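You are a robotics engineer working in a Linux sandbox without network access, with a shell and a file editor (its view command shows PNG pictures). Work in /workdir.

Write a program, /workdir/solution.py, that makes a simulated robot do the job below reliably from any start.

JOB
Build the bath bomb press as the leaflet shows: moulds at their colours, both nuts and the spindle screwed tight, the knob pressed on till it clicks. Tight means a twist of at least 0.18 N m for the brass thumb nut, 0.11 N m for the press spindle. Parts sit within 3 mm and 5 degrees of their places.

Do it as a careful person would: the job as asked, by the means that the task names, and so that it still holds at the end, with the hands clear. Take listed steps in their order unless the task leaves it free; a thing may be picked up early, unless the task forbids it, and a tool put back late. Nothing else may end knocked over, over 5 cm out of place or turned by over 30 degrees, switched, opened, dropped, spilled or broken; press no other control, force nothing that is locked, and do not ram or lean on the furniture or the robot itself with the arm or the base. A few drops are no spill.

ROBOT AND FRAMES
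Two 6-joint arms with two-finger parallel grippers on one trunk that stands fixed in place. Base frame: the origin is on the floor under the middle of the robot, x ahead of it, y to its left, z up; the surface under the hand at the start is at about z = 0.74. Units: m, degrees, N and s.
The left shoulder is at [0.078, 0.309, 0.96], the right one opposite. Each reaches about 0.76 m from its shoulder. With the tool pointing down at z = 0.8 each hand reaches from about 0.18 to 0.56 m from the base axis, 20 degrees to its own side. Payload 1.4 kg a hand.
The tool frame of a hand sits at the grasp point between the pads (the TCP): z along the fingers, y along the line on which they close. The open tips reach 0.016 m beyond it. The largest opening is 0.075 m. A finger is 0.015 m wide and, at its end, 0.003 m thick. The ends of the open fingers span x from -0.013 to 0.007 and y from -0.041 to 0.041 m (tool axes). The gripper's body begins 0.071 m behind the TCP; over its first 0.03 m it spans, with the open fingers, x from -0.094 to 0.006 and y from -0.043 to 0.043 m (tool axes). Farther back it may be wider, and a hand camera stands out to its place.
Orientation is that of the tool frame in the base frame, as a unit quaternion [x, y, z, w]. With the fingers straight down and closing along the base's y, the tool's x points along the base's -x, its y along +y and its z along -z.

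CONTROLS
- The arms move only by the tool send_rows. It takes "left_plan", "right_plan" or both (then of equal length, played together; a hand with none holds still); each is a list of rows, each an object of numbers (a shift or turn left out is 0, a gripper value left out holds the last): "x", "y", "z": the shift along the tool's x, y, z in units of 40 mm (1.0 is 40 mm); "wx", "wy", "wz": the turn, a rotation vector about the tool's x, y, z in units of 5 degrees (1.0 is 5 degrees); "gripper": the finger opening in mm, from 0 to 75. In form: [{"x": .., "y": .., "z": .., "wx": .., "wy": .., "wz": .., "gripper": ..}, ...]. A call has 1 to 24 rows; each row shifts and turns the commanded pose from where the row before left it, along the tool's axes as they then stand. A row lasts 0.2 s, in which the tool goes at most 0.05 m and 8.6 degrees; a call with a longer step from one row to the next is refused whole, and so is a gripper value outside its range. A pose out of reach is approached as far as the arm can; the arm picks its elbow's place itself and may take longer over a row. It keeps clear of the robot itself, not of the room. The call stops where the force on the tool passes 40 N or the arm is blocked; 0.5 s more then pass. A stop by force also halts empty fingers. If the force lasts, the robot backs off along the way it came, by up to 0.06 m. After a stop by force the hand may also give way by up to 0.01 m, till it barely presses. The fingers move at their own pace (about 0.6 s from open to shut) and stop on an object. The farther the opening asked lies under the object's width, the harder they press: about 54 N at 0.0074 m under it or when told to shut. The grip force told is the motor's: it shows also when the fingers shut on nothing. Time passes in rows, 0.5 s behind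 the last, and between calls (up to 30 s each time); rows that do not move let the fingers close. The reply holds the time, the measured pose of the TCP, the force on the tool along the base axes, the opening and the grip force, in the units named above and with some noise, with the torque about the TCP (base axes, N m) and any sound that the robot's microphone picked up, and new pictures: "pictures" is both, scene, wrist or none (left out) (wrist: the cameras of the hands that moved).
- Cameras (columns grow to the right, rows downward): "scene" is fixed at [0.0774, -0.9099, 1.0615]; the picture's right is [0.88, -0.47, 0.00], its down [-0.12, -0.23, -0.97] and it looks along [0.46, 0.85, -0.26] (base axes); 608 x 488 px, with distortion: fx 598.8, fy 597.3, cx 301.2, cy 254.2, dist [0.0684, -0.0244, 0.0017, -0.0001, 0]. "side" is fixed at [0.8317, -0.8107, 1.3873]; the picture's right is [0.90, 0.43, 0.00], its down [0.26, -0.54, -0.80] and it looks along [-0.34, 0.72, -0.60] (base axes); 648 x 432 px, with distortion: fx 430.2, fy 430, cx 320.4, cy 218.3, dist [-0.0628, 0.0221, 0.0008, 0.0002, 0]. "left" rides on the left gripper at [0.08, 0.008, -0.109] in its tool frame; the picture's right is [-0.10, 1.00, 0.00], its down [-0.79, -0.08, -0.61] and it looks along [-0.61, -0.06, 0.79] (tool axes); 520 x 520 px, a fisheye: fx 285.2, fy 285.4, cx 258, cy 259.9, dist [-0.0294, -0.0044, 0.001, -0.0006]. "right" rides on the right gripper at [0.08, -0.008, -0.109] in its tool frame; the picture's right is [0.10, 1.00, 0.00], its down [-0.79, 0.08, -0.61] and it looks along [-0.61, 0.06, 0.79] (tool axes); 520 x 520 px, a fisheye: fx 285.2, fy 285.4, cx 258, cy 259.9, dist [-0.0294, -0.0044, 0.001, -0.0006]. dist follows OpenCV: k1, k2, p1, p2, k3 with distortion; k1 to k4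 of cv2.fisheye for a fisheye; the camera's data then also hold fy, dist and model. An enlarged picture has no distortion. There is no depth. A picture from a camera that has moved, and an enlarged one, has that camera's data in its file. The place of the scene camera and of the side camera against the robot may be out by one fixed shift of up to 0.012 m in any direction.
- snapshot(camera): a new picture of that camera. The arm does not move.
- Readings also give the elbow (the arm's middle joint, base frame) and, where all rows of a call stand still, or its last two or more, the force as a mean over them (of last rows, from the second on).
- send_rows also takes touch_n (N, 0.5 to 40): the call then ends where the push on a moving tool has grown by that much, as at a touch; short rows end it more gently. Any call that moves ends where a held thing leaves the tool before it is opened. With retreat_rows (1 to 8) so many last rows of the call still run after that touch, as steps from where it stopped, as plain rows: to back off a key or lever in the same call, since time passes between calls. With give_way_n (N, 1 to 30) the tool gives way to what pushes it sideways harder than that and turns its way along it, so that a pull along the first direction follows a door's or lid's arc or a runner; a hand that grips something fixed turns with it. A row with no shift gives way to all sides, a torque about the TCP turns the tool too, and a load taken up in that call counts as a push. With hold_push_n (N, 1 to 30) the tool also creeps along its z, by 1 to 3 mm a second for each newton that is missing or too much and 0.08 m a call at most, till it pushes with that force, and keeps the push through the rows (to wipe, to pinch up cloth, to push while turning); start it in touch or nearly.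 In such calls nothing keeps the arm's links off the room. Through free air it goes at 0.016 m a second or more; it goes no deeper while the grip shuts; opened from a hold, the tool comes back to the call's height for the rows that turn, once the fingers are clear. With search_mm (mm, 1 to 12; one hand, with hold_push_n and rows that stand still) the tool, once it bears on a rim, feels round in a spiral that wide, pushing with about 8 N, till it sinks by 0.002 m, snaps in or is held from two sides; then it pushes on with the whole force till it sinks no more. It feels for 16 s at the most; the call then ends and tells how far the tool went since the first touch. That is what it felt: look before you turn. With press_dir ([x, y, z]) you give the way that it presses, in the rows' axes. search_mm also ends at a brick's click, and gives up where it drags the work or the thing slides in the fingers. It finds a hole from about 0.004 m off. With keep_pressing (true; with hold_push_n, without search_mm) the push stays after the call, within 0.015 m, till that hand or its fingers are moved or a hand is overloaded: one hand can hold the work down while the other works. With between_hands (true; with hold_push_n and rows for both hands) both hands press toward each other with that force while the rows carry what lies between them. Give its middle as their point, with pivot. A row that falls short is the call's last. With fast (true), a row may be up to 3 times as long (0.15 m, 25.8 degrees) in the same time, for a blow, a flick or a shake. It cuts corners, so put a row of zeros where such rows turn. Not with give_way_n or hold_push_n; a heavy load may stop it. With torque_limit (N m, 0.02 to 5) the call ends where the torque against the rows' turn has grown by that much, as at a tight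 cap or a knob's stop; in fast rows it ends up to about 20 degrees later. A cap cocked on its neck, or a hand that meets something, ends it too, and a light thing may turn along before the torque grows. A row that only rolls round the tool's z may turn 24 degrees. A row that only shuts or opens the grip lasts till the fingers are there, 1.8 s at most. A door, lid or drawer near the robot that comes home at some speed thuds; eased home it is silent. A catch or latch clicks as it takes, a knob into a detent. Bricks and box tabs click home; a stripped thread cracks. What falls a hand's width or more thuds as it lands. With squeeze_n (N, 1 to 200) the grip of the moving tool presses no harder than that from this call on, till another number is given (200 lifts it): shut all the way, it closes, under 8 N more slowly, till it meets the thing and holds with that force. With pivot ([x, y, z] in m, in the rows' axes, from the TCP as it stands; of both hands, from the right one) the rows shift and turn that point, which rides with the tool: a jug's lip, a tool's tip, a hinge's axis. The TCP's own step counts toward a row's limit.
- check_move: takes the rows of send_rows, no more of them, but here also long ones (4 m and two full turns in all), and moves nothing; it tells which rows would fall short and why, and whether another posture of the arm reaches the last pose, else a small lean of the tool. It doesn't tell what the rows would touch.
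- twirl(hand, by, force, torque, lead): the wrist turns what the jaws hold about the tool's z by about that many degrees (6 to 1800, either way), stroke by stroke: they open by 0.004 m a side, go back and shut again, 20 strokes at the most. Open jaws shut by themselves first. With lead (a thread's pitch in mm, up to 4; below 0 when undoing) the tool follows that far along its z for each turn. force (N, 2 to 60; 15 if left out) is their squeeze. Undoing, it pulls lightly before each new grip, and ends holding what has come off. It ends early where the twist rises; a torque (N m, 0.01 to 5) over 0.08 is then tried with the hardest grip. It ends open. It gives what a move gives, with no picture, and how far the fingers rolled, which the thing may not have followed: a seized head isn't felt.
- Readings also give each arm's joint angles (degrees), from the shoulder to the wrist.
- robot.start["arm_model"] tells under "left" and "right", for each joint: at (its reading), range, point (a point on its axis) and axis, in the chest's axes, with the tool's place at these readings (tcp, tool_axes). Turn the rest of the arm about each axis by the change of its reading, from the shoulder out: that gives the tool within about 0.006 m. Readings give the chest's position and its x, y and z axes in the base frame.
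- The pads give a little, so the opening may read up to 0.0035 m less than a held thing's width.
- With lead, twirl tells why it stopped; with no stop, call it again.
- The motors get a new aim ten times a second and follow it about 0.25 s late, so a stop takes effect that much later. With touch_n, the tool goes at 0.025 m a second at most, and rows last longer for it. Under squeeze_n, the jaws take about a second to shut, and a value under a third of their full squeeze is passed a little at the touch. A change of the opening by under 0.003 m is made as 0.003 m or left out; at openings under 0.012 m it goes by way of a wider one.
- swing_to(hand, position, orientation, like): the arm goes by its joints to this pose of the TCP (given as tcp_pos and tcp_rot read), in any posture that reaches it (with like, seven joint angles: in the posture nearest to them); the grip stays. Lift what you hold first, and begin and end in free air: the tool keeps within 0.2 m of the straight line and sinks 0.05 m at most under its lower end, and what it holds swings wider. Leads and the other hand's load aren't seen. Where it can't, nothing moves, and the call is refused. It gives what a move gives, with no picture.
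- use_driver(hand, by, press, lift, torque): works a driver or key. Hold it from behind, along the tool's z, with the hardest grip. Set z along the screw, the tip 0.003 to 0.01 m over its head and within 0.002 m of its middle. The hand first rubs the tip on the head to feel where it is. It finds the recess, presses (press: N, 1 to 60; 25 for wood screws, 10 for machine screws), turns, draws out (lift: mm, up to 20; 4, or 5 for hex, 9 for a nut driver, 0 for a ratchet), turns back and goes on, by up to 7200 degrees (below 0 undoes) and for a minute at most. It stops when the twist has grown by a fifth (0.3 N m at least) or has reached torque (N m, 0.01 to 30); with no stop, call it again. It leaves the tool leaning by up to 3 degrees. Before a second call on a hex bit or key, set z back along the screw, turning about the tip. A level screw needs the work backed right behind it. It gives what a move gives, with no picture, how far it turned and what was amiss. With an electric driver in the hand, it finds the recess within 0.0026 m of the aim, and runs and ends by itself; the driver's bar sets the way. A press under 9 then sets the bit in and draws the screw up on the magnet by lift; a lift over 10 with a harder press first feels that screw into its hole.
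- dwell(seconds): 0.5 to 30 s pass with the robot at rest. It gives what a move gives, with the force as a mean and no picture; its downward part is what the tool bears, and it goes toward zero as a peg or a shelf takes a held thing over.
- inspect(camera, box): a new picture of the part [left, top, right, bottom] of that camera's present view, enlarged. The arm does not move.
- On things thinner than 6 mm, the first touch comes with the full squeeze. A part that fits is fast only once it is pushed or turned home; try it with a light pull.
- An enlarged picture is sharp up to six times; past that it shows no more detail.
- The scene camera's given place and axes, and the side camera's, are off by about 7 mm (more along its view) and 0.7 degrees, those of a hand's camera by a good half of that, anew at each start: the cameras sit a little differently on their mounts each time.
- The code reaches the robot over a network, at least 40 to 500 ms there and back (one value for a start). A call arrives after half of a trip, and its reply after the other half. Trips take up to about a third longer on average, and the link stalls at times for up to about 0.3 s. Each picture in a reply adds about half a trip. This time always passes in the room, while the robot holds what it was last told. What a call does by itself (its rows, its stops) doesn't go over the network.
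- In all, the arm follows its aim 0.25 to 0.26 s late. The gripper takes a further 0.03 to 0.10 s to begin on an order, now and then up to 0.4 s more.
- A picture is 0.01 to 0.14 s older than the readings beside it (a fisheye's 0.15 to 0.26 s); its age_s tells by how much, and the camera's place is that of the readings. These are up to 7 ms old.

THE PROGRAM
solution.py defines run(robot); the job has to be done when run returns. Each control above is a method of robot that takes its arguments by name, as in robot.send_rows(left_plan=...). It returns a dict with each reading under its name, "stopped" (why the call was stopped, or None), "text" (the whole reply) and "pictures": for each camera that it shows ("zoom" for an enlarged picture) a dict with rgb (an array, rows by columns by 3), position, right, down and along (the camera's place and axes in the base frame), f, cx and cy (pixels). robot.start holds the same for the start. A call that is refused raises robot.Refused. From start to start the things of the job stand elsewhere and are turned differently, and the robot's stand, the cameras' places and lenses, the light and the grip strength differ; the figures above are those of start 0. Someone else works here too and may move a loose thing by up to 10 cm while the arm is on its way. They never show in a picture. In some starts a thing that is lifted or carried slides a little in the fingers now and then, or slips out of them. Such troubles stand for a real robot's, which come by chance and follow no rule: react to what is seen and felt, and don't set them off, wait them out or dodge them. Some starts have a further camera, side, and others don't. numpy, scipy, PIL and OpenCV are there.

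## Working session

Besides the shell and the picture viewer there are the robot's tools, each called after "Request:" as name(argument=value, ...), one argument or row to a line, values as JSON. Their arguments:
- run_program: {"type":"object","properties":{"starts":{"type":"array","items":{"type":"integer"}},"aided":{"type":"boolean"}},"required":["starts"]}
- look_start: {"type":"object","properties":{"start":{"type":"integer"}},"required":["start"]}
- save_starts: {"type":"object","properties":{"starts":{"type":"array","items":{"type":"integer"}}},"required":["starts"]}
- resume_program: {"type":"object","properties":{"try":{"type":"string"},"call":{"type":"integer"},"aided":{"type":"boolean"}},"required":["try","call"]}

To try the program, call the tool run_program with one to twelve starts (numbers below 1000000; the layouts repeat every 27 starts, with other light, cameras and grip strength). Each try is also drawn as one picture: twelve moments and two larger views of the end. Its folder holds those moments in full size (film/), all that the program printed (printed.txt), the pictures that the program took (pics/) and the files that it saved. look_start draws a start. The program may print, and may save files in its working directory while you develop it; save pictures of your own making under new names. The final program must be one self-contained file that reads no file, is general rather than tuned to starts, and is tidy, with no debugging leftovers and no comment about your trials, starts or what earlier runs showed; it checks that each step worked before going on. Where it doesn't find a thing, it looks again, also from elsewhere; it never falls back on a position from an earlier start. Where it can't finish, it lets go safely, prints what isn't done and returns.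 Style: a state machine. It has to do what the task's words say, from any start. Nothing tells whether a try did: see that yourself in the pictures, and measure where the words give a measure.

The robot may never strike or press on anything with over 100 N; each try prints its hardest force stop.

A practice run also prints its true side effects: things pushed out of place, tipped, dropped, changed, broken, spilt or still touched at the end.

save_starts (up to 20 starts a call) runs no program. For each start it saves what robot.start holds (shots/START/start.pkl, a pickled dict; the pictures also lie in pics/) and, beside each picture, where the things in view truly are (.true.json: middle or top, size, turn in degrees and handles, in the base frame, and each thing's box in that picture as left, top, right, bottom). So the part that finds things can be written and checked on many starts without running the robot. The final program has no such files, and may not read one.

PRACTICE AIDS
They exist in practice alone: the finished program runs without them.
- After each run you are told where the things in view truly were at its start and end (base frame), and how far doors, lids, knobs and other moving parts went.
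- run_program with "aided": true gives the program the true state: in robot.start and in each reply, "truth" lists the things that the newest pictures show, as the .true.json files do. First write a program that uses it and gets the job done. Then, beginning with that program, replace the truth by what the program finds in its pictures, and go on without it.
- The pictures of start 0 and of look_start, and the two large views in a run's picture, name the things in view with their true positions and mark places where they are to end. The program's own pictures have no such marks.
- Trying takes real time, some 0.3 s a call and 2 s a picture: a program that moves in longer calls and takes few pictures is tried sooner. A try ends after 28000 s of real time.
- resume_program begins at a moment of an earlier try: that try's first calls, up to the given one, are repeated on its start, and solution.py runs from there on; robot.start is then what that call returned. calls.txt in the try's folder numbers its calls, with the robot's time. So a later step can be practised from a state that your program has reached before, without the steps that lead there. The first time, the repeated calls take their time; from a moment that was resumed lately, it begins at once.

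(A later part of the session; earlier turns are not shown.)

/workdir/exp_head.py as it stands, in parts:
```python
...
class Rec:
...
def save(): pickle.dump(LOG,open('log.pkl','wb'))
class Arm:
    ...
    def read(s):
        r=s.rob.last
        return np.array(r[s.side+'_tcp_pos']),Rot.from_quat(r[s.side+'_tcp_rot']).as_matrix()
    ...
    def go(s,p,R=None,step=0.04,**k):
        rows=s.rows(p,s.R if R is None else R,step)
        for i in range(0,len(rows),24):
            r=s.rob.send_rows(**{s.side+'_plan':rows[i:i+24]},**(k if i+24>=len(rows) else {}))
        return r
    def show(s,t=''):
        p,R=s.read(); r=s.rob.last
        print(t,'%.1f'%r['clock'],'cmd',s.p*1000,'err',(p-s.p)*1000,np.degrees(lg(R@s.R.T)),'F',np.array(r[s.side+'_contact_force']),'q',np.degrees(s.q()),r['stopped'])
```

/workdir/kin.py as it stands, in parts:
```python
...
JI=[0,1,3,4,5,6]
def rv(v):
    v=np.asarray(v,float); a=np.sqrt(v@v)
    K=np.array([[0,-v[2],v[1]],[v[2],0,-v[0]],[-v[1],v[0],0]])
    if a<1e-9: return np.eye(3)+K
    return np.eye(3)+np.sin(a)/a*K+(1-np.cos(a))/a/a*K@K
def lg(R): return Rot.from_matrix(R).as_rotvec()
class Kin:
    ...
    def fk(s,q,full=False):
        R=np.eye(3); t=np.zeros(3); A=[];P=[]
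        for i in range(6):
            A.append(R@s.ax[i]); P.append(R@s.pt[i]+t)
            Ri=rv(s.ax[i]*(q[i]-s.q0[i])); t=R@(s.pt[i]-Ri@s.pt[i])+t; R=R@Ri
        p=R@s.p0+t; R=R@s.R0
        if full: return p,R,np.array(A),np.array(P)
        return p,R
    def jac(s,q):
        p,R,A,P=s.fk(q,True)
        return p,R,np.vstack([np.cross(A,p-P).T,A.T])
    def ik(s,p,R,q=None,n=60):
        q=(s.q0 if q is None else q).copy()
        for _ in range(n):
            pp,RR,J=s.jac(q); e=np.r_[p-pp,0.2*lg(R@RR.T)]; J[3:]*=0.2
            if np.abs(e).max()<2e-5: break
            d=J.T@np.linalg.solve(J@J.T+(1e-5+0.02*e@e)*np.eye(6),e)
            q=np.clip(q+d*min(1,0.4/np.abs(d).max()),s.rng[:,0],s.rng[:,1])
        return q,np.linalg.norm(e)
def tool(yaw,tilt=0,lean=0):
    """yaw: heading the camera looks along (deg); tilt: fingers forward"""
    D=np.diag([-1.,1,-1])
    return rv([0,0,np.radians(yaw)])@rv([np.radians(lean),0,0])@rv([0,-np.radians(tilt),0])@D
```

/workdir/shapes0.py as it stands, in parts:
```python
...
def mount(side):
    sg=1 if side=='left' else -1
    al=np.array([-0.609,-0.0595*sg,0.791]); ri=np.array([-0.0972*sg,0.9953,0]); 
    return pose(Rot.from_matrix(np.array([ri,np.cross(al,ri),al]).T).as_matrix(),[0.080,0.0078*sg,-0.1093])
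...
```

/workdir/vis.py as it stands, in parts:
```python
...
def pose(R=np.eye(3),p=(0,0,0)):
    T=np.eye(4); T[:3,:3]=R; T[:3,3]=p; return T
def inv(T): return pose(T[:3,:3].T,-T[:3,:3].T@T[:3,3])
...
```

```bash
cd /workdir; cat > armfit.py <<'EOF'
import pickle,sys
from shapes0 import *
from scipy.optimize import least_squares
np.set_printoptions(precision=2,suppress=True,linewidth=170)
def grav(k,q):
    p,R,A,P=k.fk(q,True); g=np.array([0,0,-9.81]); tau=np.zeros(6)
    coms=[((P[1]+P[2])/2,1.4,1),((P[2]+P[3])/2,1.0,2),((P[3]+P[4])/2,0.45,3),(P[5],0.4,4),(p+R@[-0.04,0,-0.10],0.7,5)]
    for c,m,j in coms:
        for i in range(j+1): tau[i]+=A[i]@np.cross(c-P[i],m*g)
    return tau
if __name__=='__main__':
  for st in (0,13):
    D,O,F,start=pickle.load(open(f'cal{st}.pkl','rb'))
    for side in ('right','left'):
        k=Kin(start,side); G=[f for f in F if f[1]==side and f[4]>0.6 and f[0] not in (45,46,47)]
        Q=[k.ik(*(lambda T:(T[:3,3],T[:3,:3]))(f[2]@inv(mount(side))),np.radians(f[5])[JI])[0] for f in G]
        TAU=[grav(k,q) for q in Q]
        def res(x,mode):
            r=[]
            for f,q,tau in zip(G,Q,TAU):
                dq=x[:6]+(x[12:18]*tau if mode>0 else 0)+(x[18:24]*np.tanh(tau/0.05) if mode>1 else 0); p,R=k.fk(q+dq); T=pose(R,p)@mount(side)@pose(rv(x[9:12]),x[6:9])
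                r.append(np.r_[(f[3][:3,3]-T[:3,3])*1000,np.degrees(lg(f[3][:3,:3]@T[:3,:3].T))*3])
            return np.r_[np.ravel(r),x[:6]*3,x[6:9]*200,x[9:12]*100,x[12:]*10]
        for mode in (0,1,2):
            s=least_squares(res,np.zeros(24),args=(mode,),loss='soft_l1'); r=s.fun[:6*len(G)].reshape(-1,6)/[1,1,1,3,3,3]; x=s.x
            print(st,side,mode,'rms',r.std(0),'off',np.degrees(x[:6]),'mnt',x[6:9]*1000,np.degrees(x[9:12]),'c',np.degrees(x[12:18]),'h',np.degrees(x[18:]))
        if st==0:
          for f,q,tau in zip(G,Q,TAU):
            T=f[3]@inv(mount(side)@pose(rv(x[9:12]),x[6:9])); qt=k.ik(T[:3,3],T[:3,:3],q)[0]
            print(f[0],np.degrees(q).round(0),tau,np.degrees(qt-q))
EOF
python3 armfit.py
```

```text
0 right 0 rms [0.66 0.73 0.72 0.37 0.15 0.14] off [ 0.28  0.14  0.15  0.26  1.25 -0.25] mnt [-0.87  2.74  6.16] [-0.35  0.24  0.21] c [0. 0. 0. 0. 0. 0.] h [0. 0. 0. 0. 0. 0.]
0 right 1 rms [0.64 0.75 0.74 0.35 0.12 0.14] off [ 0.28  0.13 -1.24  0.37  1.27 -0.24] mnt [-0.89  2.15  6.83] [-0.35  0.25  0.22] c [ 0.    0.    0.23  0.32 -0.59 -0.08] h [0. 0. 0. 0. 0. 0.]
0 right 2 rms [0.63 0.73 0.72 0.33 0.13 0.14] off [ 0.28  0.13 -0.99  0.29  1.24 -0.24] mnt [-0.9   2.22  6.76] [-0.35  0.24  0.21] c [-0.    0.    0.2   0.27  2.4  -0.  ] h [ 0.    0.01 -0.09  0.1  -0.32 -0.06]
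0 [14. 10. 88. 81. 90. 14.] [ 0.    6.61  5.12  0.06  0.01 -0.  ] [ 0.32  0.16 -0.16  0.43  1.17 -0.07]
2 [19.  8. 96. 66. 83. 32.] [ 0.    6.62  5.4   0.32  0.09 -0.01] [ 0.14  0.08  0.    0.53  1.38 -0.28]
4 [ 14.  29.  69.  83.  76. -50.] [ 0.    9.17  5.08  0.03  0.12 -0.  ] [ 0.41  0.09 -0.26  0.46  1.32 -0.18]
6 [ 40.   8. 100.  61.  98.  76.] [ 0.    6.58  5.43  0.37 -0.06 -0.  ] [ 0.41  0.17  0.27  0.39  1.53 -0.2 ]
8 [19. 35. 56. 84. 84. -3.] [ 0.    9.93  5.14  0.2   0.06 -0.  ] [ 0.39  0.14 -0.23  0.62  1.4  -0.22]
10 [ 13.   0. 101.  70.  72. -66.] [0.   5.42 5.37 0.3  0.16 0.  ] [ 0.09 -0.11  0.15  0.39  1.12 -0.63]
12 [ 11.  -2. 107.  57.  82. -38.] [0.   5.38 5.6  0.53 0.06 0.  ] [ 0.21 -0.1   0.19  0.36  0.97 -0.53]
14 [ 53.  32.  63.  86.  98. -74.] [ 0.    9.55  5.06  0.04 -0.11  0.  ] [ 0.34  0.16  0.42  0.1   1.64 -0.06]
16 [14. 29. 73. 67. 94. 14.] [ 0.    9.53  5.42  0.35 -0.04  0.  ] [ 0.35  0.3  -0.44  0.87  1.15 -0.24]
18 [19. 14. 97. 70. 87. 28.] [ 0.    7.12  5.05  0.02  0.04 -0.  ] [ 0.2   0.3  -0.25  0.4   1.32 -0.21]
20 [ 47.  50.  40.  80.  92. -44.] [ 0.   11.71  5.28  0.35 -0.04  0.  ] [ 0.18  0.76 -0.76  1.07  1.7  -0.38]
22 [ 38.  16. 100.  41.  96.   1.] [ 0.    7.98  5.63  0.67 -0.06  0.  ] [ 0.36  0.22  0.06  0.59  1.48 -0.53]
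24 [ 25.  -1. 108.  56.  93.  19.] [ 0.    5.48  5.56  0.5  -0.02 -0.  ] [ 0.36  0.08  0.11  0.44  1.35 -0.31]
26 [ 48.  26.  83.  69. 100. -30.] [ 0.    8.85  5.15  0.1  -0.11  0.  ] [ 0.09  0.29  0.09  0.38  1.63 -0.26]
28 [ 19.   9. 105.  65.  79. -11.] [ 0.    6.41  5.08  0.08  0.11 -0.01] [ 0.02 -0.26  0.48  0.02  1.35 -0.6 ]
30 [ 39.  23.  88.  71.  96. -12.] [ 0.    8.34  5.01 -0.02 -0.07  0.  ] [ 0.32  0.35 -0.25  0.43  1.58 -0.09]
32 [ 22.   7.  97.  63.  97. -22.] [ 0.    6.5   5.46  0.39 -0.08  0.01] [ 0.21 -0.03  0.14  0.4   1.15 -0.41]
34 [-7. 57. 50. 68. 90. -7.] [ 0.   12.3   5.27  0.21  0.    0.  ] [ 0.31 -0.12  0.09  0.34  0.98 -0.06]
37 [-17.  63.  31.  71.  86. -16.] [ 0.   12.95  5.45  0.45  0.03  0.  ] [ 0.24  0.42 -0.71  0.94  0.69  0.01]
40 [-25.  45.  71.  41.  80. -22.] [ 0.   11.61  5.62  0.66  0.08  0.  ] [ 0.16  1.13 -1.67  1.74  0.44 -0.08]
43 [-0.  9. 95. 76. 90. -0.] [ 0.    6.43  5.13  0.05  0.   -0.  ] [ 0.32  0.17 -0.19  0.4   0.91 -0.08]
44 [-0.  9. 95. 76. 90. -0.] [ 0.    6.43  5.13  0.05  0.   -0.  ] [ 0.3   0.25 -0.32  0.49  0.91 -0.1 ]
0 left 0 rms [2.53 5.2  3.23 0.22 0.52 0.09] off [ 0.85 -3.31  4.83 -5.73 -0.81 -0.35] mnt [-2.29  0.94 -5.56] [ 0.02 -0.42 -0.2 ] c [0. 0. 0. 0. 0. 0.] h [0. 0. 0. 0. 0. 0.]
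0 left 1 rms [2.51 5.2  2.28 0.26 0.63 0.1 ] off [ 0.87 -4.56 10.1  -5.77 -0.8  -0.34] mnt [-2.13  0.21 -4.85] [ 0.03 -0.43 -0.21] c [ 0.    0.14 -1.04  1.14  2.57  1.82] h [0. 0. 0. 0. 0. 0.]
0 left 2 rms [2.47 5.24 2.26 0.26 0.64 0.09] off [ 0.86 -4.16  9.31 -5.75 -0.8  -0.31] mnt [-2.13 -0.02 -4.75] [ 0.01 -0.42 -0.2 ] c [-0.    0.14 -1.05  1.08  2.27  0.07] h [-0.   -0.37  0.76  0.1   0.02  1.49]
0 [-28.   5. 102.  72.  90. -27.] [ 0.    5.93  5.14  0.08 -0.02  0.  ] [-2.18 -2.97  2.68 -4.03 -1.38 -3.25]
50 [35. 23. 82. 66. 82. 61.] [ 0.    8.71  5.38  0.31  0.1  -0.01] [ 0.58 -3.68  5.03 -5.77 -0.87 -0.62]
52 [40. 22. 86. 63. 86. 61.] [ 0.    8.56  5.39  0.33  0.06 -0.  ] [ 0.92 -3.35  4.49 -5.49 -0.72 -0.33]
54 [39. 33. 64. 81. 92.  1.] [ 0.    9.79  5.16  0.12 -0.02  0.  ] [ 0.95 -3.21  4.78 -5.66 -0.89 -0.15]
56 [ 45.  31.  66.  83.  98. -34.] [ 0.    9.41  5.12  0.09 -0.1   0.  ] [ 1.4  -2.42  3.4  -4.71 -0.89  0.46]
58 [49. 47. 41. 88. 91.  4.] [ 0.   11.24  5.06  0.17 -0.01  0.  ] [ 1.12 -4.32  7.56 -7.28 -0.7   0.02]
60 [37. 26. 80. 67. 81. 17.] [ 0.    8.96  5.34  0.27  0.1  -0.01] [ 0.96 -3.15  4.42 -5.66 -0.65 -0.31]
62 [43. 37. 61. 84. 94. 23.] [ 0.   10.09  5.07  0.02 -0.03  0.  ] [ 0.74 -2.94  4.42 -5.43 -1.22 -0.32]
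64 [36. 37. 62. 83. 80. 14.] [ 0.   10.16  5.06 -0.    0.11 -0.  ] [ 0.83 -3.72  6.01 -6.71 -0.88 -0.4 ]
66 [ 33.  35.  68.  52.  85. -38.] [ 0.   10.57  5.77  0.7   0.03  0.01] [ 1.24 -3.41  5.02 -5.71 -0.05 -0.23]
68 [50. 22. 75. 61. 94. 39.] [ 0.    8.78  5.68  0.64 -0.02 -0.01] [ 1.24 -2.63  3.37 -4.71 -0.45 -0.11]
70 [22. 14. 90. 55. 86. 10.] [ 0.    7.74  5.67  0.6   0.04 -0.  ] [ 0.37 -3.33  3.54 -4.35 -0.83 -0.93]
72 [43. 26. 82. 63. 82.  8.] [ 0.    9.05  5.37  0.3   0.08 -0.  ] [ 1.19 -2.69  3.67 -5.3  -0.57 -0.02]
74 [ 18.  25.  86.  64.  77. -60.] [ 0.    8.73  5.24  0.2   0.11 -0.  ] [ 0.91 -3.57  4.54 -5.48 -0.48 -0.31]
76 [ 28.  34.  59.  75.  89. -38.] [ 0.   10.05  5.37  0.39 -0.01  0.  ] [ 0.81 -3.86  5.58 -5.8  -0.63 -0.29]
78 [ 41.  11.  92.  65. 108.  78.] [ 0.    7.07  5.49  0.42 -0.15 -0.  ] [ 0.87 -3.37  3.29 -3.79 -1.17 -0.25]
80 [ 34.  42.  54.  80.  99. -77.] [ 0.   10.83  5.22  0.19 -0.12  0.  ] [ 1.42 -4.3   7.07 -6.72 -0.76  0.14]
82 [ 2. 52. 51. 76. 90.  2.] [ 0.   11.81  5.14  0.06  0.   -0.  ] [-0.41 -5.36  9.41 -8.15 -1.16 -1.65]
85 [ 2. 63. 29. 69. 91.  2.] [ 0.   13.01  5.52  0.55 -0.01  0.  ] [ -0.42 -10.18  16.41 -12.54  -1.07  -1.49]
91 [ 0.  9. 95. 76. 90.  0.] [ 0.    6.41  5.13  0.06 -0.    0.  ] [-0.83 -3.56  3.84 -4.71 -1.36 -2.12]
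13 right 0 rms [1.55 1.81 1.81 0.45 0.24 0.14] off [ 0.56  0.54 -0.49  1.    1.92 -0.88] mnt [ 0.27 -2.42 -4.86] [-0.19  0.2   0.14] c [0. 0. 0. 0. 0. 0.] h [0. 0. 0. 0. 0. 0.]
13 right 1 rms [1.44 1.84 1.64 0.42 0.26 0.15] off [ 0.59  0.98 -3.44  1.29  1.95 -0.85] mnt [ 0.12 -3.61 -3.93] [-0.27  0.22  0.16] c [ 0.   -0.04  0.48  0.48 -1.35 -0.45] h [0. 0. 0. 0. 0. 0.]
13 right 2 rms [1.42 1.81 1.63 0.42 0.26 0.15] off [ 0.59  0.89 -3.1   1.33  1.92 -0.85] mnt [ 0.1  -3.6  -3.93] [-0.26  0.21  0.16] c [-0.   -0.04  0.47  0.65  1.74 -0.02] h [-0.    0.08 -0.28 -0.12 -0.34 -0.41]
13 left 0 rms [0.91 2.31 1.66 0.43 0.3  0.14] off [ 0.26 -1.4   2.7  -2.29 -0.16  2.16] mnt [-0.51 -2.05 -1.55] [-0.19 -0.06 -0.03] c [0. 0. 0. 0. 0. 0.] h [0. 0. 0. 0. 0. 0.]
13 left 1 rms [0.81 2.36 1.46 0.45 0.2  0.14] off [ 0.25 -2.13  2.92 -2.11 -0.16  2.16] mnt [-0.54 -3.05 -0.24] [-0.17 -0.07 -0.04] c [-0.    0.07 -0.1   0.71  2.26  1.38] h [0. 0. 0. 0. 0. 0.]
13 left 2 rms [0.78 2.39 1.44 0.45 0.2  0.14] off [ 0.26 -1.93  2.67 -2.19 -0.17  2.18] mnt [-0.51 -3.27 -0.16] [-0.17 -0.06 -0.03] c [-0.    0.07 -0.12  0.6   1.55  0.05] h [-0.   -0.17  0.24  0.2   0.07  1.13]
```

```bash
cd /workdir; cat > armfit2.py <<'EOF'
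from armfit import *
for st in (0,13):
    D,O,F,start=pickle.load(open(f'cal{st}.pkl','rb'))
    for side in ('right','left'):
        k=Kin(start,side); G=[f for f in F if f[1]==side and f[4]>0.6 and f[0] not in (44,45,46,47)]
        Q=[k.ik(*(lambda T:(T[:3,3],T[:3,:3]))(f[2]@inv(mount(side))),np.radians(f[5])[JI])[0] for f in G]
        def errs(x):
            o=[]
            for f,q in zip(G,Q):
                T=f[3]@inv(mount(side)@pose(rv(x[3:6]),x[:3])); p,R=k.fk(q); o.append((T[:3,3]-p,lg(T[:3,:3]@R.T),R))
            return o
        def res(x,mode):
            r=[]
            for (dp,dw,R),q in zip(errs(x),Q):
                J=k.jac(q)[2]; p=k.fk(q)[0]
                r.append(np.r_[(dp-x[6:9]-(x[18:27].reshape(3,3)@(p-[0.42,0,0.95]) if mode else 0))*1000,np.degrees(dw-J[3:]@x[9:15])*3])
            return np.r_[np.ravel(r),x[:3]*100,x[3:6]*100,x[9:]*3]
        for mode in (0,1):
            s=least_squares(res,np.zeros(27),args=(mode,),loss='soft_l1'); r=s.fun[:6*len(G)].reshape(-1,6)/[1,1,1,3,3,3]; x=s.x
            print(st,side,mode,'rms',r.std(0),'mnt',x[:3]*1000,np.degrees(x[3:6]),'dp',x[6:9]*1000,'off',np.degrees(x[9:15]),x[18:]*100)
        if side=='left':
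          for f,q,(dp,dw,R),rr in zip(G,Q,errs(x),r): print(f[0],np.degrees(q).round(0),(k.fk(q)[0]*1000).round(),dp*1000,np.degrees(dw),rr[3:])
EOF
python3 armfit2.py
```

```text
0 right 0 rms [0.79 1.37 0.91 0.37 0.16 0.14] mnt [-0.89  2.39  4.44] [-0.34  0.26  0.2 ] dp [ 0.45 -1.9  -2.34] off [ 0.15  0.18  0.18  0.18  1.27 -0.37] [0. 0. 0. 0. 0. 0. 0. 0. 0.]
0 right 1 rms [0.62 0.5  0.81 0.37 0.16 0.14] mnt [-1.47  3.5   3.89] [-0.35  0.26  0.2 ] dp [ 0.56 -2.6  -4.01] off [ 0.15  0.18  0.18  0.18  1.27 -0.37] [-0.58  0.35 -1.72  1.2  -0.7   1.06  0.31 -0.29  1.21]
0 left 0 rms [2.5  4.59 3.91 0.14 0.49 0.09] mnt [0.65 0.47 3.07] [ 0.15 -0.38 -0.28] dp [-7.16 -7.45  6.69] off [-0.56 -1.43 -1.43 -1.43 -1.01 -1.84] [0. 0. 0. 0. 0. 0. 0. 0. 0.]
0 left 1 rms [1.12 1.19 3.51 0.14 0.49 0.09] mnt [ 0.01  6.24 -4.32] [ 0.15 -0.38 -0.27] dp [ -5.6  -10.95  -1.  ] off [-0.55 -1.43 -1.43 -1.43 -1.01 -1.83] [ 2.32  1.27  0.58  0.16  3.87  0.39  2.08 -0.34  0.43]
0 [-28.   5. 102.  72.  90. -27.] [280. 440. 967.] [-4.3   8.05 -4.03] [ 1.01 -4.53 -1.21] [-0.1  -0.29  0.08]
50 [35. 23. 82. 66. 82. 61.] [344.  25. 959.] [-6.72 -9.83  0.23] [-3.17 -3.38 -1.38] [ 0.04 -0.1   0.01]
52 [40. 22. 86. 63. 86. 61.] [329.  14. 948.] [ -7.62 -11.55  -0.04] [-3.25 -3.08 -1.43] [ 0.09 -0.13 -0.01]
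54 [39. 33. 64. 81. 92.  1.] [359.  64. 968.] [-6.1  -8.66 -4.89] [-3.35 -2.71 -1.24] [ 0.04 -0.01  0.07]
56 [ 45.  31.  66.  83.  98. -34.] [358.  72. 983.] [-5.62 -8.68 -4.72] [-3.48 -2.03 -1.08] [0.05 0.12 0.19]
58 [49. 47. 41. 88. 91.  4.] [342. -24. 963.] [-8.23 -9.65 -5.04] [-3.64 -2.18 -1.25] [ 0.14 -0.08  0.09]
60 [37. 26. 80. 67. 81. 17.] [337.  43. 951.] [-6.79 -9.39 -2.96] [-3.21 -3.32 -1.41] [ 0.15 -0.12 -0.04]
62 [43. 37. 61. 84. 94. 23.] [333.  33. 958.] [-6.6  -9.82 -4.78] [-3.65 -2.12 -1.15] [-0.02  0.17  0.1 ]
64 [36. 37. 62. 83. 80. 14.] [342.  43. 954.] [-7.04 -8.7  -5.69] [-3.46 -3.22 -1.27] [ 0.15 -0.13 -0.06]
66 [ 33.  35.  68.  52.  85. -38.] [477.  40. 945.] [-4.27 -8.12  1.61] [-2.37 -3.53 -1.56] [ 0.22  0.1  -0.04]
68 [50. 22. 75. 61. 94. 39.] [320. -38. 998.] [ -9.17 -12.26   1.17] [-3.3  -2.38 -1.56] [ 0.06  0.1  -0.04]
70 [22. 14. 90. 55. 86. 10.] [405. 140. 973.] [-3.77 -5.97  1.54] [-1.99 -3.89 -1.6 ] [-0.05  0.08 -0.09]
72 [43. 26. 82. 63. 82.  8.] [319.  18. 938.] [ -7.18 -10.29  -2.53] [-3.48 -2.87 -1.37] [ 0.14 -0.06  0.03]
74 [ 18.  25.  86.  64.  77. -60.] [419. 180. 924.] [-1.01 -4.52 -1.86] [-2.04 -4.24 -1.34] [ 0.26 -0.05 -0.03]
76 [ 28.  34.  59.  75.  89. -38.] [452. 117. 986.] [-2.77 -5.31 -1.05] [-2.55 -3.39 -1.34] [0.02 0.13 0.11]
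78 [ 41.  11.  92.  65. 108.  78.] [344.  68. 982.] [ -6.65 -11.82   1.87] [-3.19 -2.27 -1.44] [-0.3   0.17 -0.07]
80 [ 34.  42.  54.  80.  99. -77.] [471. 101. 958.] [-3.81 -7.51 -2.42] [-3.04 -2.74 -1.45] [-0.05  0.06 -0.13]
82 [ 2. 52. 51. 76. 90.  2.] [498. 281. 881.] [-4.12 -0.69 -5.06] [-1.24 -4.22 -1.36] [-0.07  0.03 -0.08]
85 [ 2. 63. 29. 69. 91.  2.] [596. 278. 890.] [ 2.18  0.1  12.71] [-0.66 -6.43 -1.43] [-0.11 -2.19  0.07]
91 [ 0.  9. 95. 76. 90.  0.] [328. 298. 979.] [-2.46 -0.11 -5.57] [-1.28 -4.59 -1.42] [-0.24 -0.32 -0.14]
13 right 0 rms [1.29 3.06 1.34 0.41 0.24 0.15] mnt [-0.2  -4.79 -9.37] [-0.31  0.12  0.09] dp [ 2.9  -0.13 -2.63] off [ 0.19  0.42  0.42  0.42  1.82 -1.27] [0. 0. 0. 0. 0. 0. 0. 0. 0.]
13 right 1 rms [1.08 0.91 1.16 0.41 0.24 0.15] mnt [-1.71 -2.58 -9.09] [-0.31  0.11  0.09] dp [ 1.96 -2.92 -2.33] off [ 0.2   0.42  0.42  0.42  1.82 -1.28] [-1.17  0.55 -2.15  1.5  -1.82  0.65  0.83  0.66  0.52]
13 left 0 rms [0.87 0.89 1.59 0.41 0.26 0.14] mnt [-1.42  0.14 -1.36] [-0.09 -0.04 -0.02] dp [-3.63 -0.87 -3.64] off [-0.82 -0.36 -0.36 -0.36 -0.36  1.1 ] [0. 0. 0. 0. 0. 0. 0. 0. 0.]
13 left 1 rms [0.27 0.58 0.78 0.41 0.26 0.14] mnt [-1.81  0.58 -2.17] [-0.09 -0.05 -0.02] dp [-3.45 -1.46 -5.16] off [-0.82 -0.36 -0.36 -0.36 -0.36  1.1 ] [ 0.51  0.38 -0.38 -0.38  0.57 -0.85  1.2   0.77  0.32]
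0 [-26.   6. 102.  71.  91. -26.] [285. 434. 962.] [-2.59  2.03 -3.6 ] [-0.8  -2.07  1.98] [-0.96 -0.93  0.06]
50 [35. 24. 82. 66. 82. 61.] [347.  25. 961.] [-3.53 -0.93 -4.4 ] [-0.83 -0.51  1.87] [ 0.13 -0.05  0.02]
52 [39. 22. 86. 63. 86. 61.] [328.  16. 949.] [-3.86 -1.4  -4.79] [-0.87 -0.43  1.8 ] [ 0.18  0.01 -0.06]
54 [39. 34. 64. 81. 92.  0.] [361.  66. 967.] [-3.31 -0.54 -5.6 ] [-0.92 -0.65  2.1 ] [ 0.08 -0.03  0.19]
56 [ 45.  31.  66.  82.  98. -34.] [361.  72. 983.] [-3.34 -0.54 -6.36] [-0.89 -0.66  2.17] [ 0.25 -0.05  0.27]
58 [49. 48. 40. 88. 91.  4.] [345. -26. 963.] [-3.88  0.28 -7.09] [-0.53 -0.38  2.05] [0.59 0.02 0.16]
60 [37. 26. 80. 67. 81. 17.] [338.  45. 952.] [-3.92 -0.93 -5.8 ] [-0.68 -0.54  1.73] [ 0.25 -0.11 -0.13]
62 [43. 37. 61. 84. 94. 23.] [335.  33. 959.] [-3.28 -1.21 -5.85] [-0.9  -0.65  2.13] [ 0.14 -0.04  0.21]
64 [36. 37. 62. 83. 80. 14.] [343.  43. 955.] [-3.58 -1.18 -6.61] [-0.53 -0.8   1.93] [ 0.25 -0.27  0.01]
66 [ 33.  35.  68.  52.  85. -38.] [478.  40. 943.] [-3.45 -1.56 -4.18] [-0.89 -0.28  1.41] [ 0.3   0.11 -0.27]
68 [50. 22. 76. 61. 94. 39.] [320. -37. 997.] [-4.36 -1.87 -6.63] [-0.97 -0.14  1.49] [ 0.39  0.04 -0.22]
70 [22. 14. 91. 55. 86. 10.] [403. 140. 972.] [-3.55 -0.55 -2.99] [-1.24 -0.74  1.57] [-0.2  -0.08 -0.16]
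72 [43. 26. 82. 63. 82.  7.] [322.  18. 936.] [-3.87 -0.96 -6.54] [-0.58 -0.49  1.86] [ 0.44 -0.16  0.02]
74 [ 19.  25.  85.  65.  77. -60.] [422. 179. 927.] [-2.6  -1.01 -2.89] [-0.63 -0.81  1.87] [ 0.06 -0.17  0.01]
76 [ 28.  33.  59.  75.  89. -39.] [454. 119. 986.] [-2.84 -0.54 -3.7 ] [-1.08 -0.68  1.82] [-0.06 -0.02  0.  ]
78 [ 40.  11.  92.  65. 108.  78.] [346.  68. 982.] [-4.27 -1.78 -3.86] [-1.53 -0.7   1.71] [-0.17 -0.   -0.06]
80 [ 34.  42.  55.  79.  99. -77.] [473. 102. 959.] [-2.95 -1.58 -4.61] [-0.97 -0.93  1.85] [ 0.1  -0.14 -0.04]
82 [ 2. 53. 50. 77. 90.  2.] [501. 281. 881.] [-1.77  0.12 -2.69] [-1.01 -1.21  1.94] [-0.6  -0.15  0.02]
85 [ 2. 63. 27. 70. 91.  2.] [600. 278. 901.] [-0.87  0.01 -0.8 ] [-1.5  -0.64  1.52] [-0.75  0.42 -0.21]
88 [ 6. 48. 74. 58. 90.  6.] [470. 251. 819.] [-1.85  1.25 -3.05] [-0.9  -1.33  2.13] [-0.43 -0.3   0.2 ]
91 [-0.  9. 95. 76. 90. -0.] [331. 301. 979.] [-2.83 -0.63 -3.9 ] [-0.96 -1.7   1.92] [-0.6  -0.62 -0.01]
```

```bash
cd /workdir; cat > armfit3.py <<'EOF'
from armfit import *
for st in (0,13):
    D,O,F,start=pickle.load(open(f'cal{st}.pkl','rb'))
    for side in ('right','left'):
        k=Kin(start,side); G=[f for f in F if f[1]==side and f[4]>0.6 and f[0] not in (44,45,46,47) and (st,f[0])!=(0,85)]
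        Q=[k.ik(*(lambda T:(T[:3,3],T[:3,:3]))(f[2]@inv(mount(side))),np.radians(f[5])[JI])[0] for f in G]
        TAU=[grav(k,q) for q in Q]; t0=np.mean(TAU,0)*[1,1,1,0,0,0]
        def res(x,mode):
            r=[]
            for f,q,tau in zip(G,Q,TAU):
                dq=x[:6]+(x[15:21]*(tau-t0) if mode>0 else 0)+(x[21:27]*(q-np.radians([20,25,80,70,90,0])) if mode==2 else 0)+(x[21:27]*np.tanh(tau/0.03)*[0,0,0,1,1,0] if mode==3 else 0); p,R=k.fk(q+dq); T=pose(R,p+x[12:15])@mount(side)@pose(rv(x[9:12]),x[6:9])
                if mode==4: T=pose(rv(x[21:24]))@T
                r.append(np.r_[(f[3][:3,3]-T[:3,3])*1000,np.degrees(lg(f[3][:3,:3]@T[:3,:3].T))*4])
            return np.r_[np.ravel(r),x[:6]*3,x[6:9]*100,x[9:12]*50,x[12:15]*10,x[15:]*10]
        for mode in (0,1,2,3,4):
            s=least_squares(res,np.zeros(27),args=(mode,),loss='soft_l1'); r=s.fun[:6*len(G)].reshape(-1,6)/[1,1,1,4,4,4]; x=s.x
            print(st,side,mode,'rms',r.std(0),'off',np.degrees(x[:6]),'mnt',(x[6:9]*1000).round(1),'sh',(x[12:15]*1000).round(1),'c',np.degrees(x[16:20]),'h',np.degrees(x[21:]).round(1))
EOF
python3 armfit3.py
```

```text
0 right 0 rms [0.57 0.62 0.69 0.37 0.16 0.14] off [ 0.37 -0.05 -0.15  0.8   1.26 -0.17] mnt [-1.   3.4  5.1] sh [ 1.3 -0.1 -3.7] c [0. 0. 0. 0.] h [0. 0. 0. 0. 0. 0.]
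0 right 1 rms [0.58 0.65 0.74 0.33 0.13 0.14] off [ 0.38 -0.11 -0.22  0.8   1.28 -0.16] mnt [-1.   3.   5.6] sh [ 1.5 -0.1 -3.7] c [ 0.02  0.03  0.39 -0.7 ] h [0. 0. 0. 0. 0. 0.]
0 right 2 rms [0.59 0.61 0.73 0.32 0.11 0.14] off [ 0.4  -0.23 -0.31  0.86  1.29 -0.14] mnt [-0.9  3.1  5.2] sh [ 1.9 -0.1 -4.5] c [ 0.28 -0.22  0.61  0.51] h [ 0.1 -1.7  0.1  0.2  0.8  0. ]
0 right 3 rms [0.58 0.66 0.72 0.31 0.13 0.14] off [ 0.38 -0.1  -0.22  0.78  1.25 -0.16] mnt [-1.   2.9  5.6] sh [ 1.5 -0.1 -3.5] c [0.02 0.01 0.43 1.25] h [ 0.   0.  -0.   0.  -0.2  0. ]
0 right 4 rms [0.55 0.68 0.29 0.09 0.1  0.12] off [-0.04  0.71 -0.15  0.92  0.82 -0.19] mnt [-0.9  2.3  6. ] sh [20.6 -0.6 -5.6] c [0.03 0.02 0.57 1.03] h [ 0.  -1.2  0.3  0.   0.   0. ]
0 left 0 rms [0.61 0.47 0.72 0.13 0.15 0.09] off [-0.39 -0.12 -0.49 -3.64 -1.03 -1.63] mnt [-0.4  2.4 -2.6] sh [-19.1   0.4  -1.8] c [0. 0. 0. 0.] h [0. 0. 0. 0. 0. 0.]
0 left 1 rms [0.66 0.44 0.55 0.1  0.08 0.09] off [-0.36 -0.25 -0.51 -3.57 -1.02 -1.6 ] mnt [-0.4  1.6 -1.6] sh [-18.8   0.5  -1.3] c [0.05 0.23 0.09 1.63] h [0. 0. 0. 0. 0. 0.]
0 left 2 rms [0.58 0.43 0.53 0.1  0.08 0.09] off [-0.38 -0.17 -0.18 -3.96 -1.04 -1.65] mnt [-0.2  1.8 -1.8] sh [-19.3   0.2   0.2] c [0.12 0.1  0.11 0.14] h [-0.1 -0.8 -0.4 -0.2 -0.9 -0. ]
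0 left 3 rms [0.66 0.44 0.55 0.1  0.09 0.09] off [-0.36 -0.25 -0.51 -3.59 -1.02 -1.6 ] mnt [-0.4  1.6 -1.6] sh [-18.8   0.5  -1.3] c [0.05 0.24 0.07 1.96] h [-0.  0.  0.  0. -0.  0.]
0 left 4 rms [0.7  0.46 0.55 0.05 0.08 0.08] off [-0.12 -0.13 -0.45 -3.58 -1.12 -1.58] mnt [-0.4  1.6 -1.5] sh [-13.6   0.4  -1.5] c [0.05 0.25 0.07 1.67] h [-0.  -0.2  0.2  0.   0.   0. ]
13 right 0 rms [0.51 0.46 1.5  0.4  0.25 0.15] off [ 0.51 -0.23  0.59  0.99  1.88 -0.94] mnt [-0.1 -2.1 -7.8] sh [ 5.6  2.8 -2.7] c [0. 0. 0. 0.] h [0. 0. 0. 0. 0. 0.]
13 right 1 rms [0.47 0.42 1.49 0.4  0.19 0.15] off [ 0.55 -0.33  0.41  1.04  1.91 -0.91] mnt [-0.1 -2.6 -7.1] sh [ 5.9  2.8 -3. ] c [ 0.04 -0.04  0.69 -0.84] h [0. 0. 0. 0. 0. 0.]
13 right 2 rms [0.47 0.41 1.5  0.4  0.19 0.15] off [ 0.53 -0.32  0.35  1.06  1.91 -0.92] mnt [-0.1 -2.5 -7.3] sh [ 5.6  2.8 -3.2] c [ 0.07 -0.06  0.64 -0.04] h [-0.1 -0.3  0.  -0.1  0.5 -0. ]
13 right 3 rms [0.48 0.4  1.49 0.4  0.19 0.15] off [ 0.55 -0.33  0.38  1.1   1.89 -0.91] mnt [-0.1 -2.6 -7.1] sh [ 5.9  2.8 -3.1] c [ 0.04 -0.05  0.75  0.47] h [-0.  -0.   0.  -0.  -0.1  0. ]
13 right 4 rms [0.61 0.37 0.63 0.08 0.08 0.14] off [-0.04  0.46  0.67  1.1   1.59 -1.03] mnt [ 0.2 -2.9 -6.9] sh [25.8  7.1 -4.3] c [ 0.04 -0.24  0.91  1.56] h [ 0.3 -1.2  0.5  0.   0.   0. ]
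13 left 0 rms [0.64 0.52 1.38 0.43 0.28 0.14] off [-0.14 -0.19  0.2  -1.08 -0.2   1.74] mnt [ 0.1 -0.7 -0.8] sh [-7.2  0.5 -3.3] c [0. 0. 0. 0.] h [0. 0. 0. 0. 0. 0.]
13 left 1 rms [0.54 0.58 1.39 0.43 0.22 0.14] off [-0.15 -0.27  0.27 -1.17 -0.19  1.74] mnt [ 0.1 -1.7  0.5] sh [-7.3  0.5 -1.7] c [0.02 0.35 0.17 1.42] h [0. 0. 0. 0. 0. 0.]
13 left 2 rms [0.77 0.55 1.01 0.43 0.17 0.16] off [-0.13 -0.11  0.9  -1.82 -0.2   1.76] mnt [ 0.2 -0.8 -0.5] sh [-6.4  0.2 -1.4] c [ 0.55 -0.4   0.87  0.94] h [ 0.1 -4.  -0.5  0.3 -0.   0. ]
13 left 3 rms [0.54 0.58 1.38 0.43 0.22 0.15] off [-0.14 -0.27  0.26 -1.28 -0.2   1.75] mnt [ 0.1 -1.7  0.5] sh [-7.2  0.6 -1.7] c [0.02 0.36 0.09 0.73] h [-0.  -0.   0.   0.1  0.1  0. ]
13 left 4 rms [0.42 0.69 0.61 0.07 0.12 0.08] off [-0.49  0.46  0.69 -1.33 -1.07  1.77] mnt [-0.2 -2.   0.7] sh [17.   5.  -4.4] c [0.05 0.2  0.23 1.59] h [ 0.2 -1.4 -0.2  0.   0.   0. ]
```

```bash
cd /workdir; cat > e3.py <<'EOF'
def run(robot):
    rob=Rec(robot); rng=np.random.default_rng(1); a=Arm(rob,'right'); out=[]
    P=np.array([0.32,-0.12,0.88]); R=tool(30)
    a.go(P+[0,0,0.05],R); a.go(P)
    def jrows(qs):
        rows=[]
        for q in qs: rows+=a.rows(*a.k.fk(q))
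        return rows
    def rep(m,p):
        pp,RR=a.read(); q=a.k.ik(p,R,a.q())[0]; qr=a.k.ik(pp,RR,q)[0]
        out.append((m,(pp-p)*1000,np.degrees(qr-q)))
    for it in range(7):
        for m in range(5):
            p=P+rng.uniform(-0.004,0.004,3); q=a.k.ik(p,R,a.q())[0]; qu=a.k.ik(p+[0,0,0.012],R,q)[0]
            d=qu-q; d=np.sign(d+1e-4)*np.maximum(np.abs(d),np.radians(1.0))
            if m==0: qs=[q]
            if m==1: qs=[q+d,q+d,q]
            if m==2: qs=[q+d,q+d]+[q+d*t for t in (0.8,0.6,0.4,0.2,0)]
            if m==3: qs=[q+np.radians([1,-1,1,-1,1,1])*s*(-1)**i for i,s in enumerate(np.linspace(0.9,0,10))]
            if m==4: qs=[q+np.radians([1,-1,1,-1,1,1])*s*(-1)**i for i,s in enumerate(np.linspace(0.8,0,8)) for _ in (0,1)]
            rob.send_rows(right_plan=jrows(qs)); rep(m,p)
    for m in range(5):
        E=np.array([o[1] for o in out if o[0]==m]); Q=np.array([o[2] for o in out if o[0]==m])
        print(m,'mean',E.mean(0),'sd',E.std(0),'q',Q.mean(0),Q.std(0))
    rob.send_rows(right_plan=[dict(gripper=0)])
    a.go([0.32,-0.12,0.775]); a.show('hover')
    r=a.go([0.32,-0.12,0.745],step=0.003,touch_n=3); a.show('touch'); print(r['text'].split('chest axes')[1][50:],r['text'][:200] if r['stopped'] else '')
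    a.p,a.R=a.read()
    for i in range(2): a.go(a.p); a.show('still')
    for i in range(5): a.go(a.p-[0,0,0.003]); a.show('press')
    for i in range(3): a.go(a.p+[0,0,0.008]); a.show('up')
    r=rob.send_rows(right_plan=[{}]*5,hold_push_n=6); a.show('hold'); print([l for l in r['text'].split('\n') if not l.startswith(('left','chest'))])
    a.p,a.R=a.read()
    for i in range(2): a.go(a.p); a.show('still')
    a.go(a.p+[0,0,0.05]); a.show('up')
    save()
EOF
cat kin.py exp_head.py e3.py > solution.py
```

```text
(no output)
```

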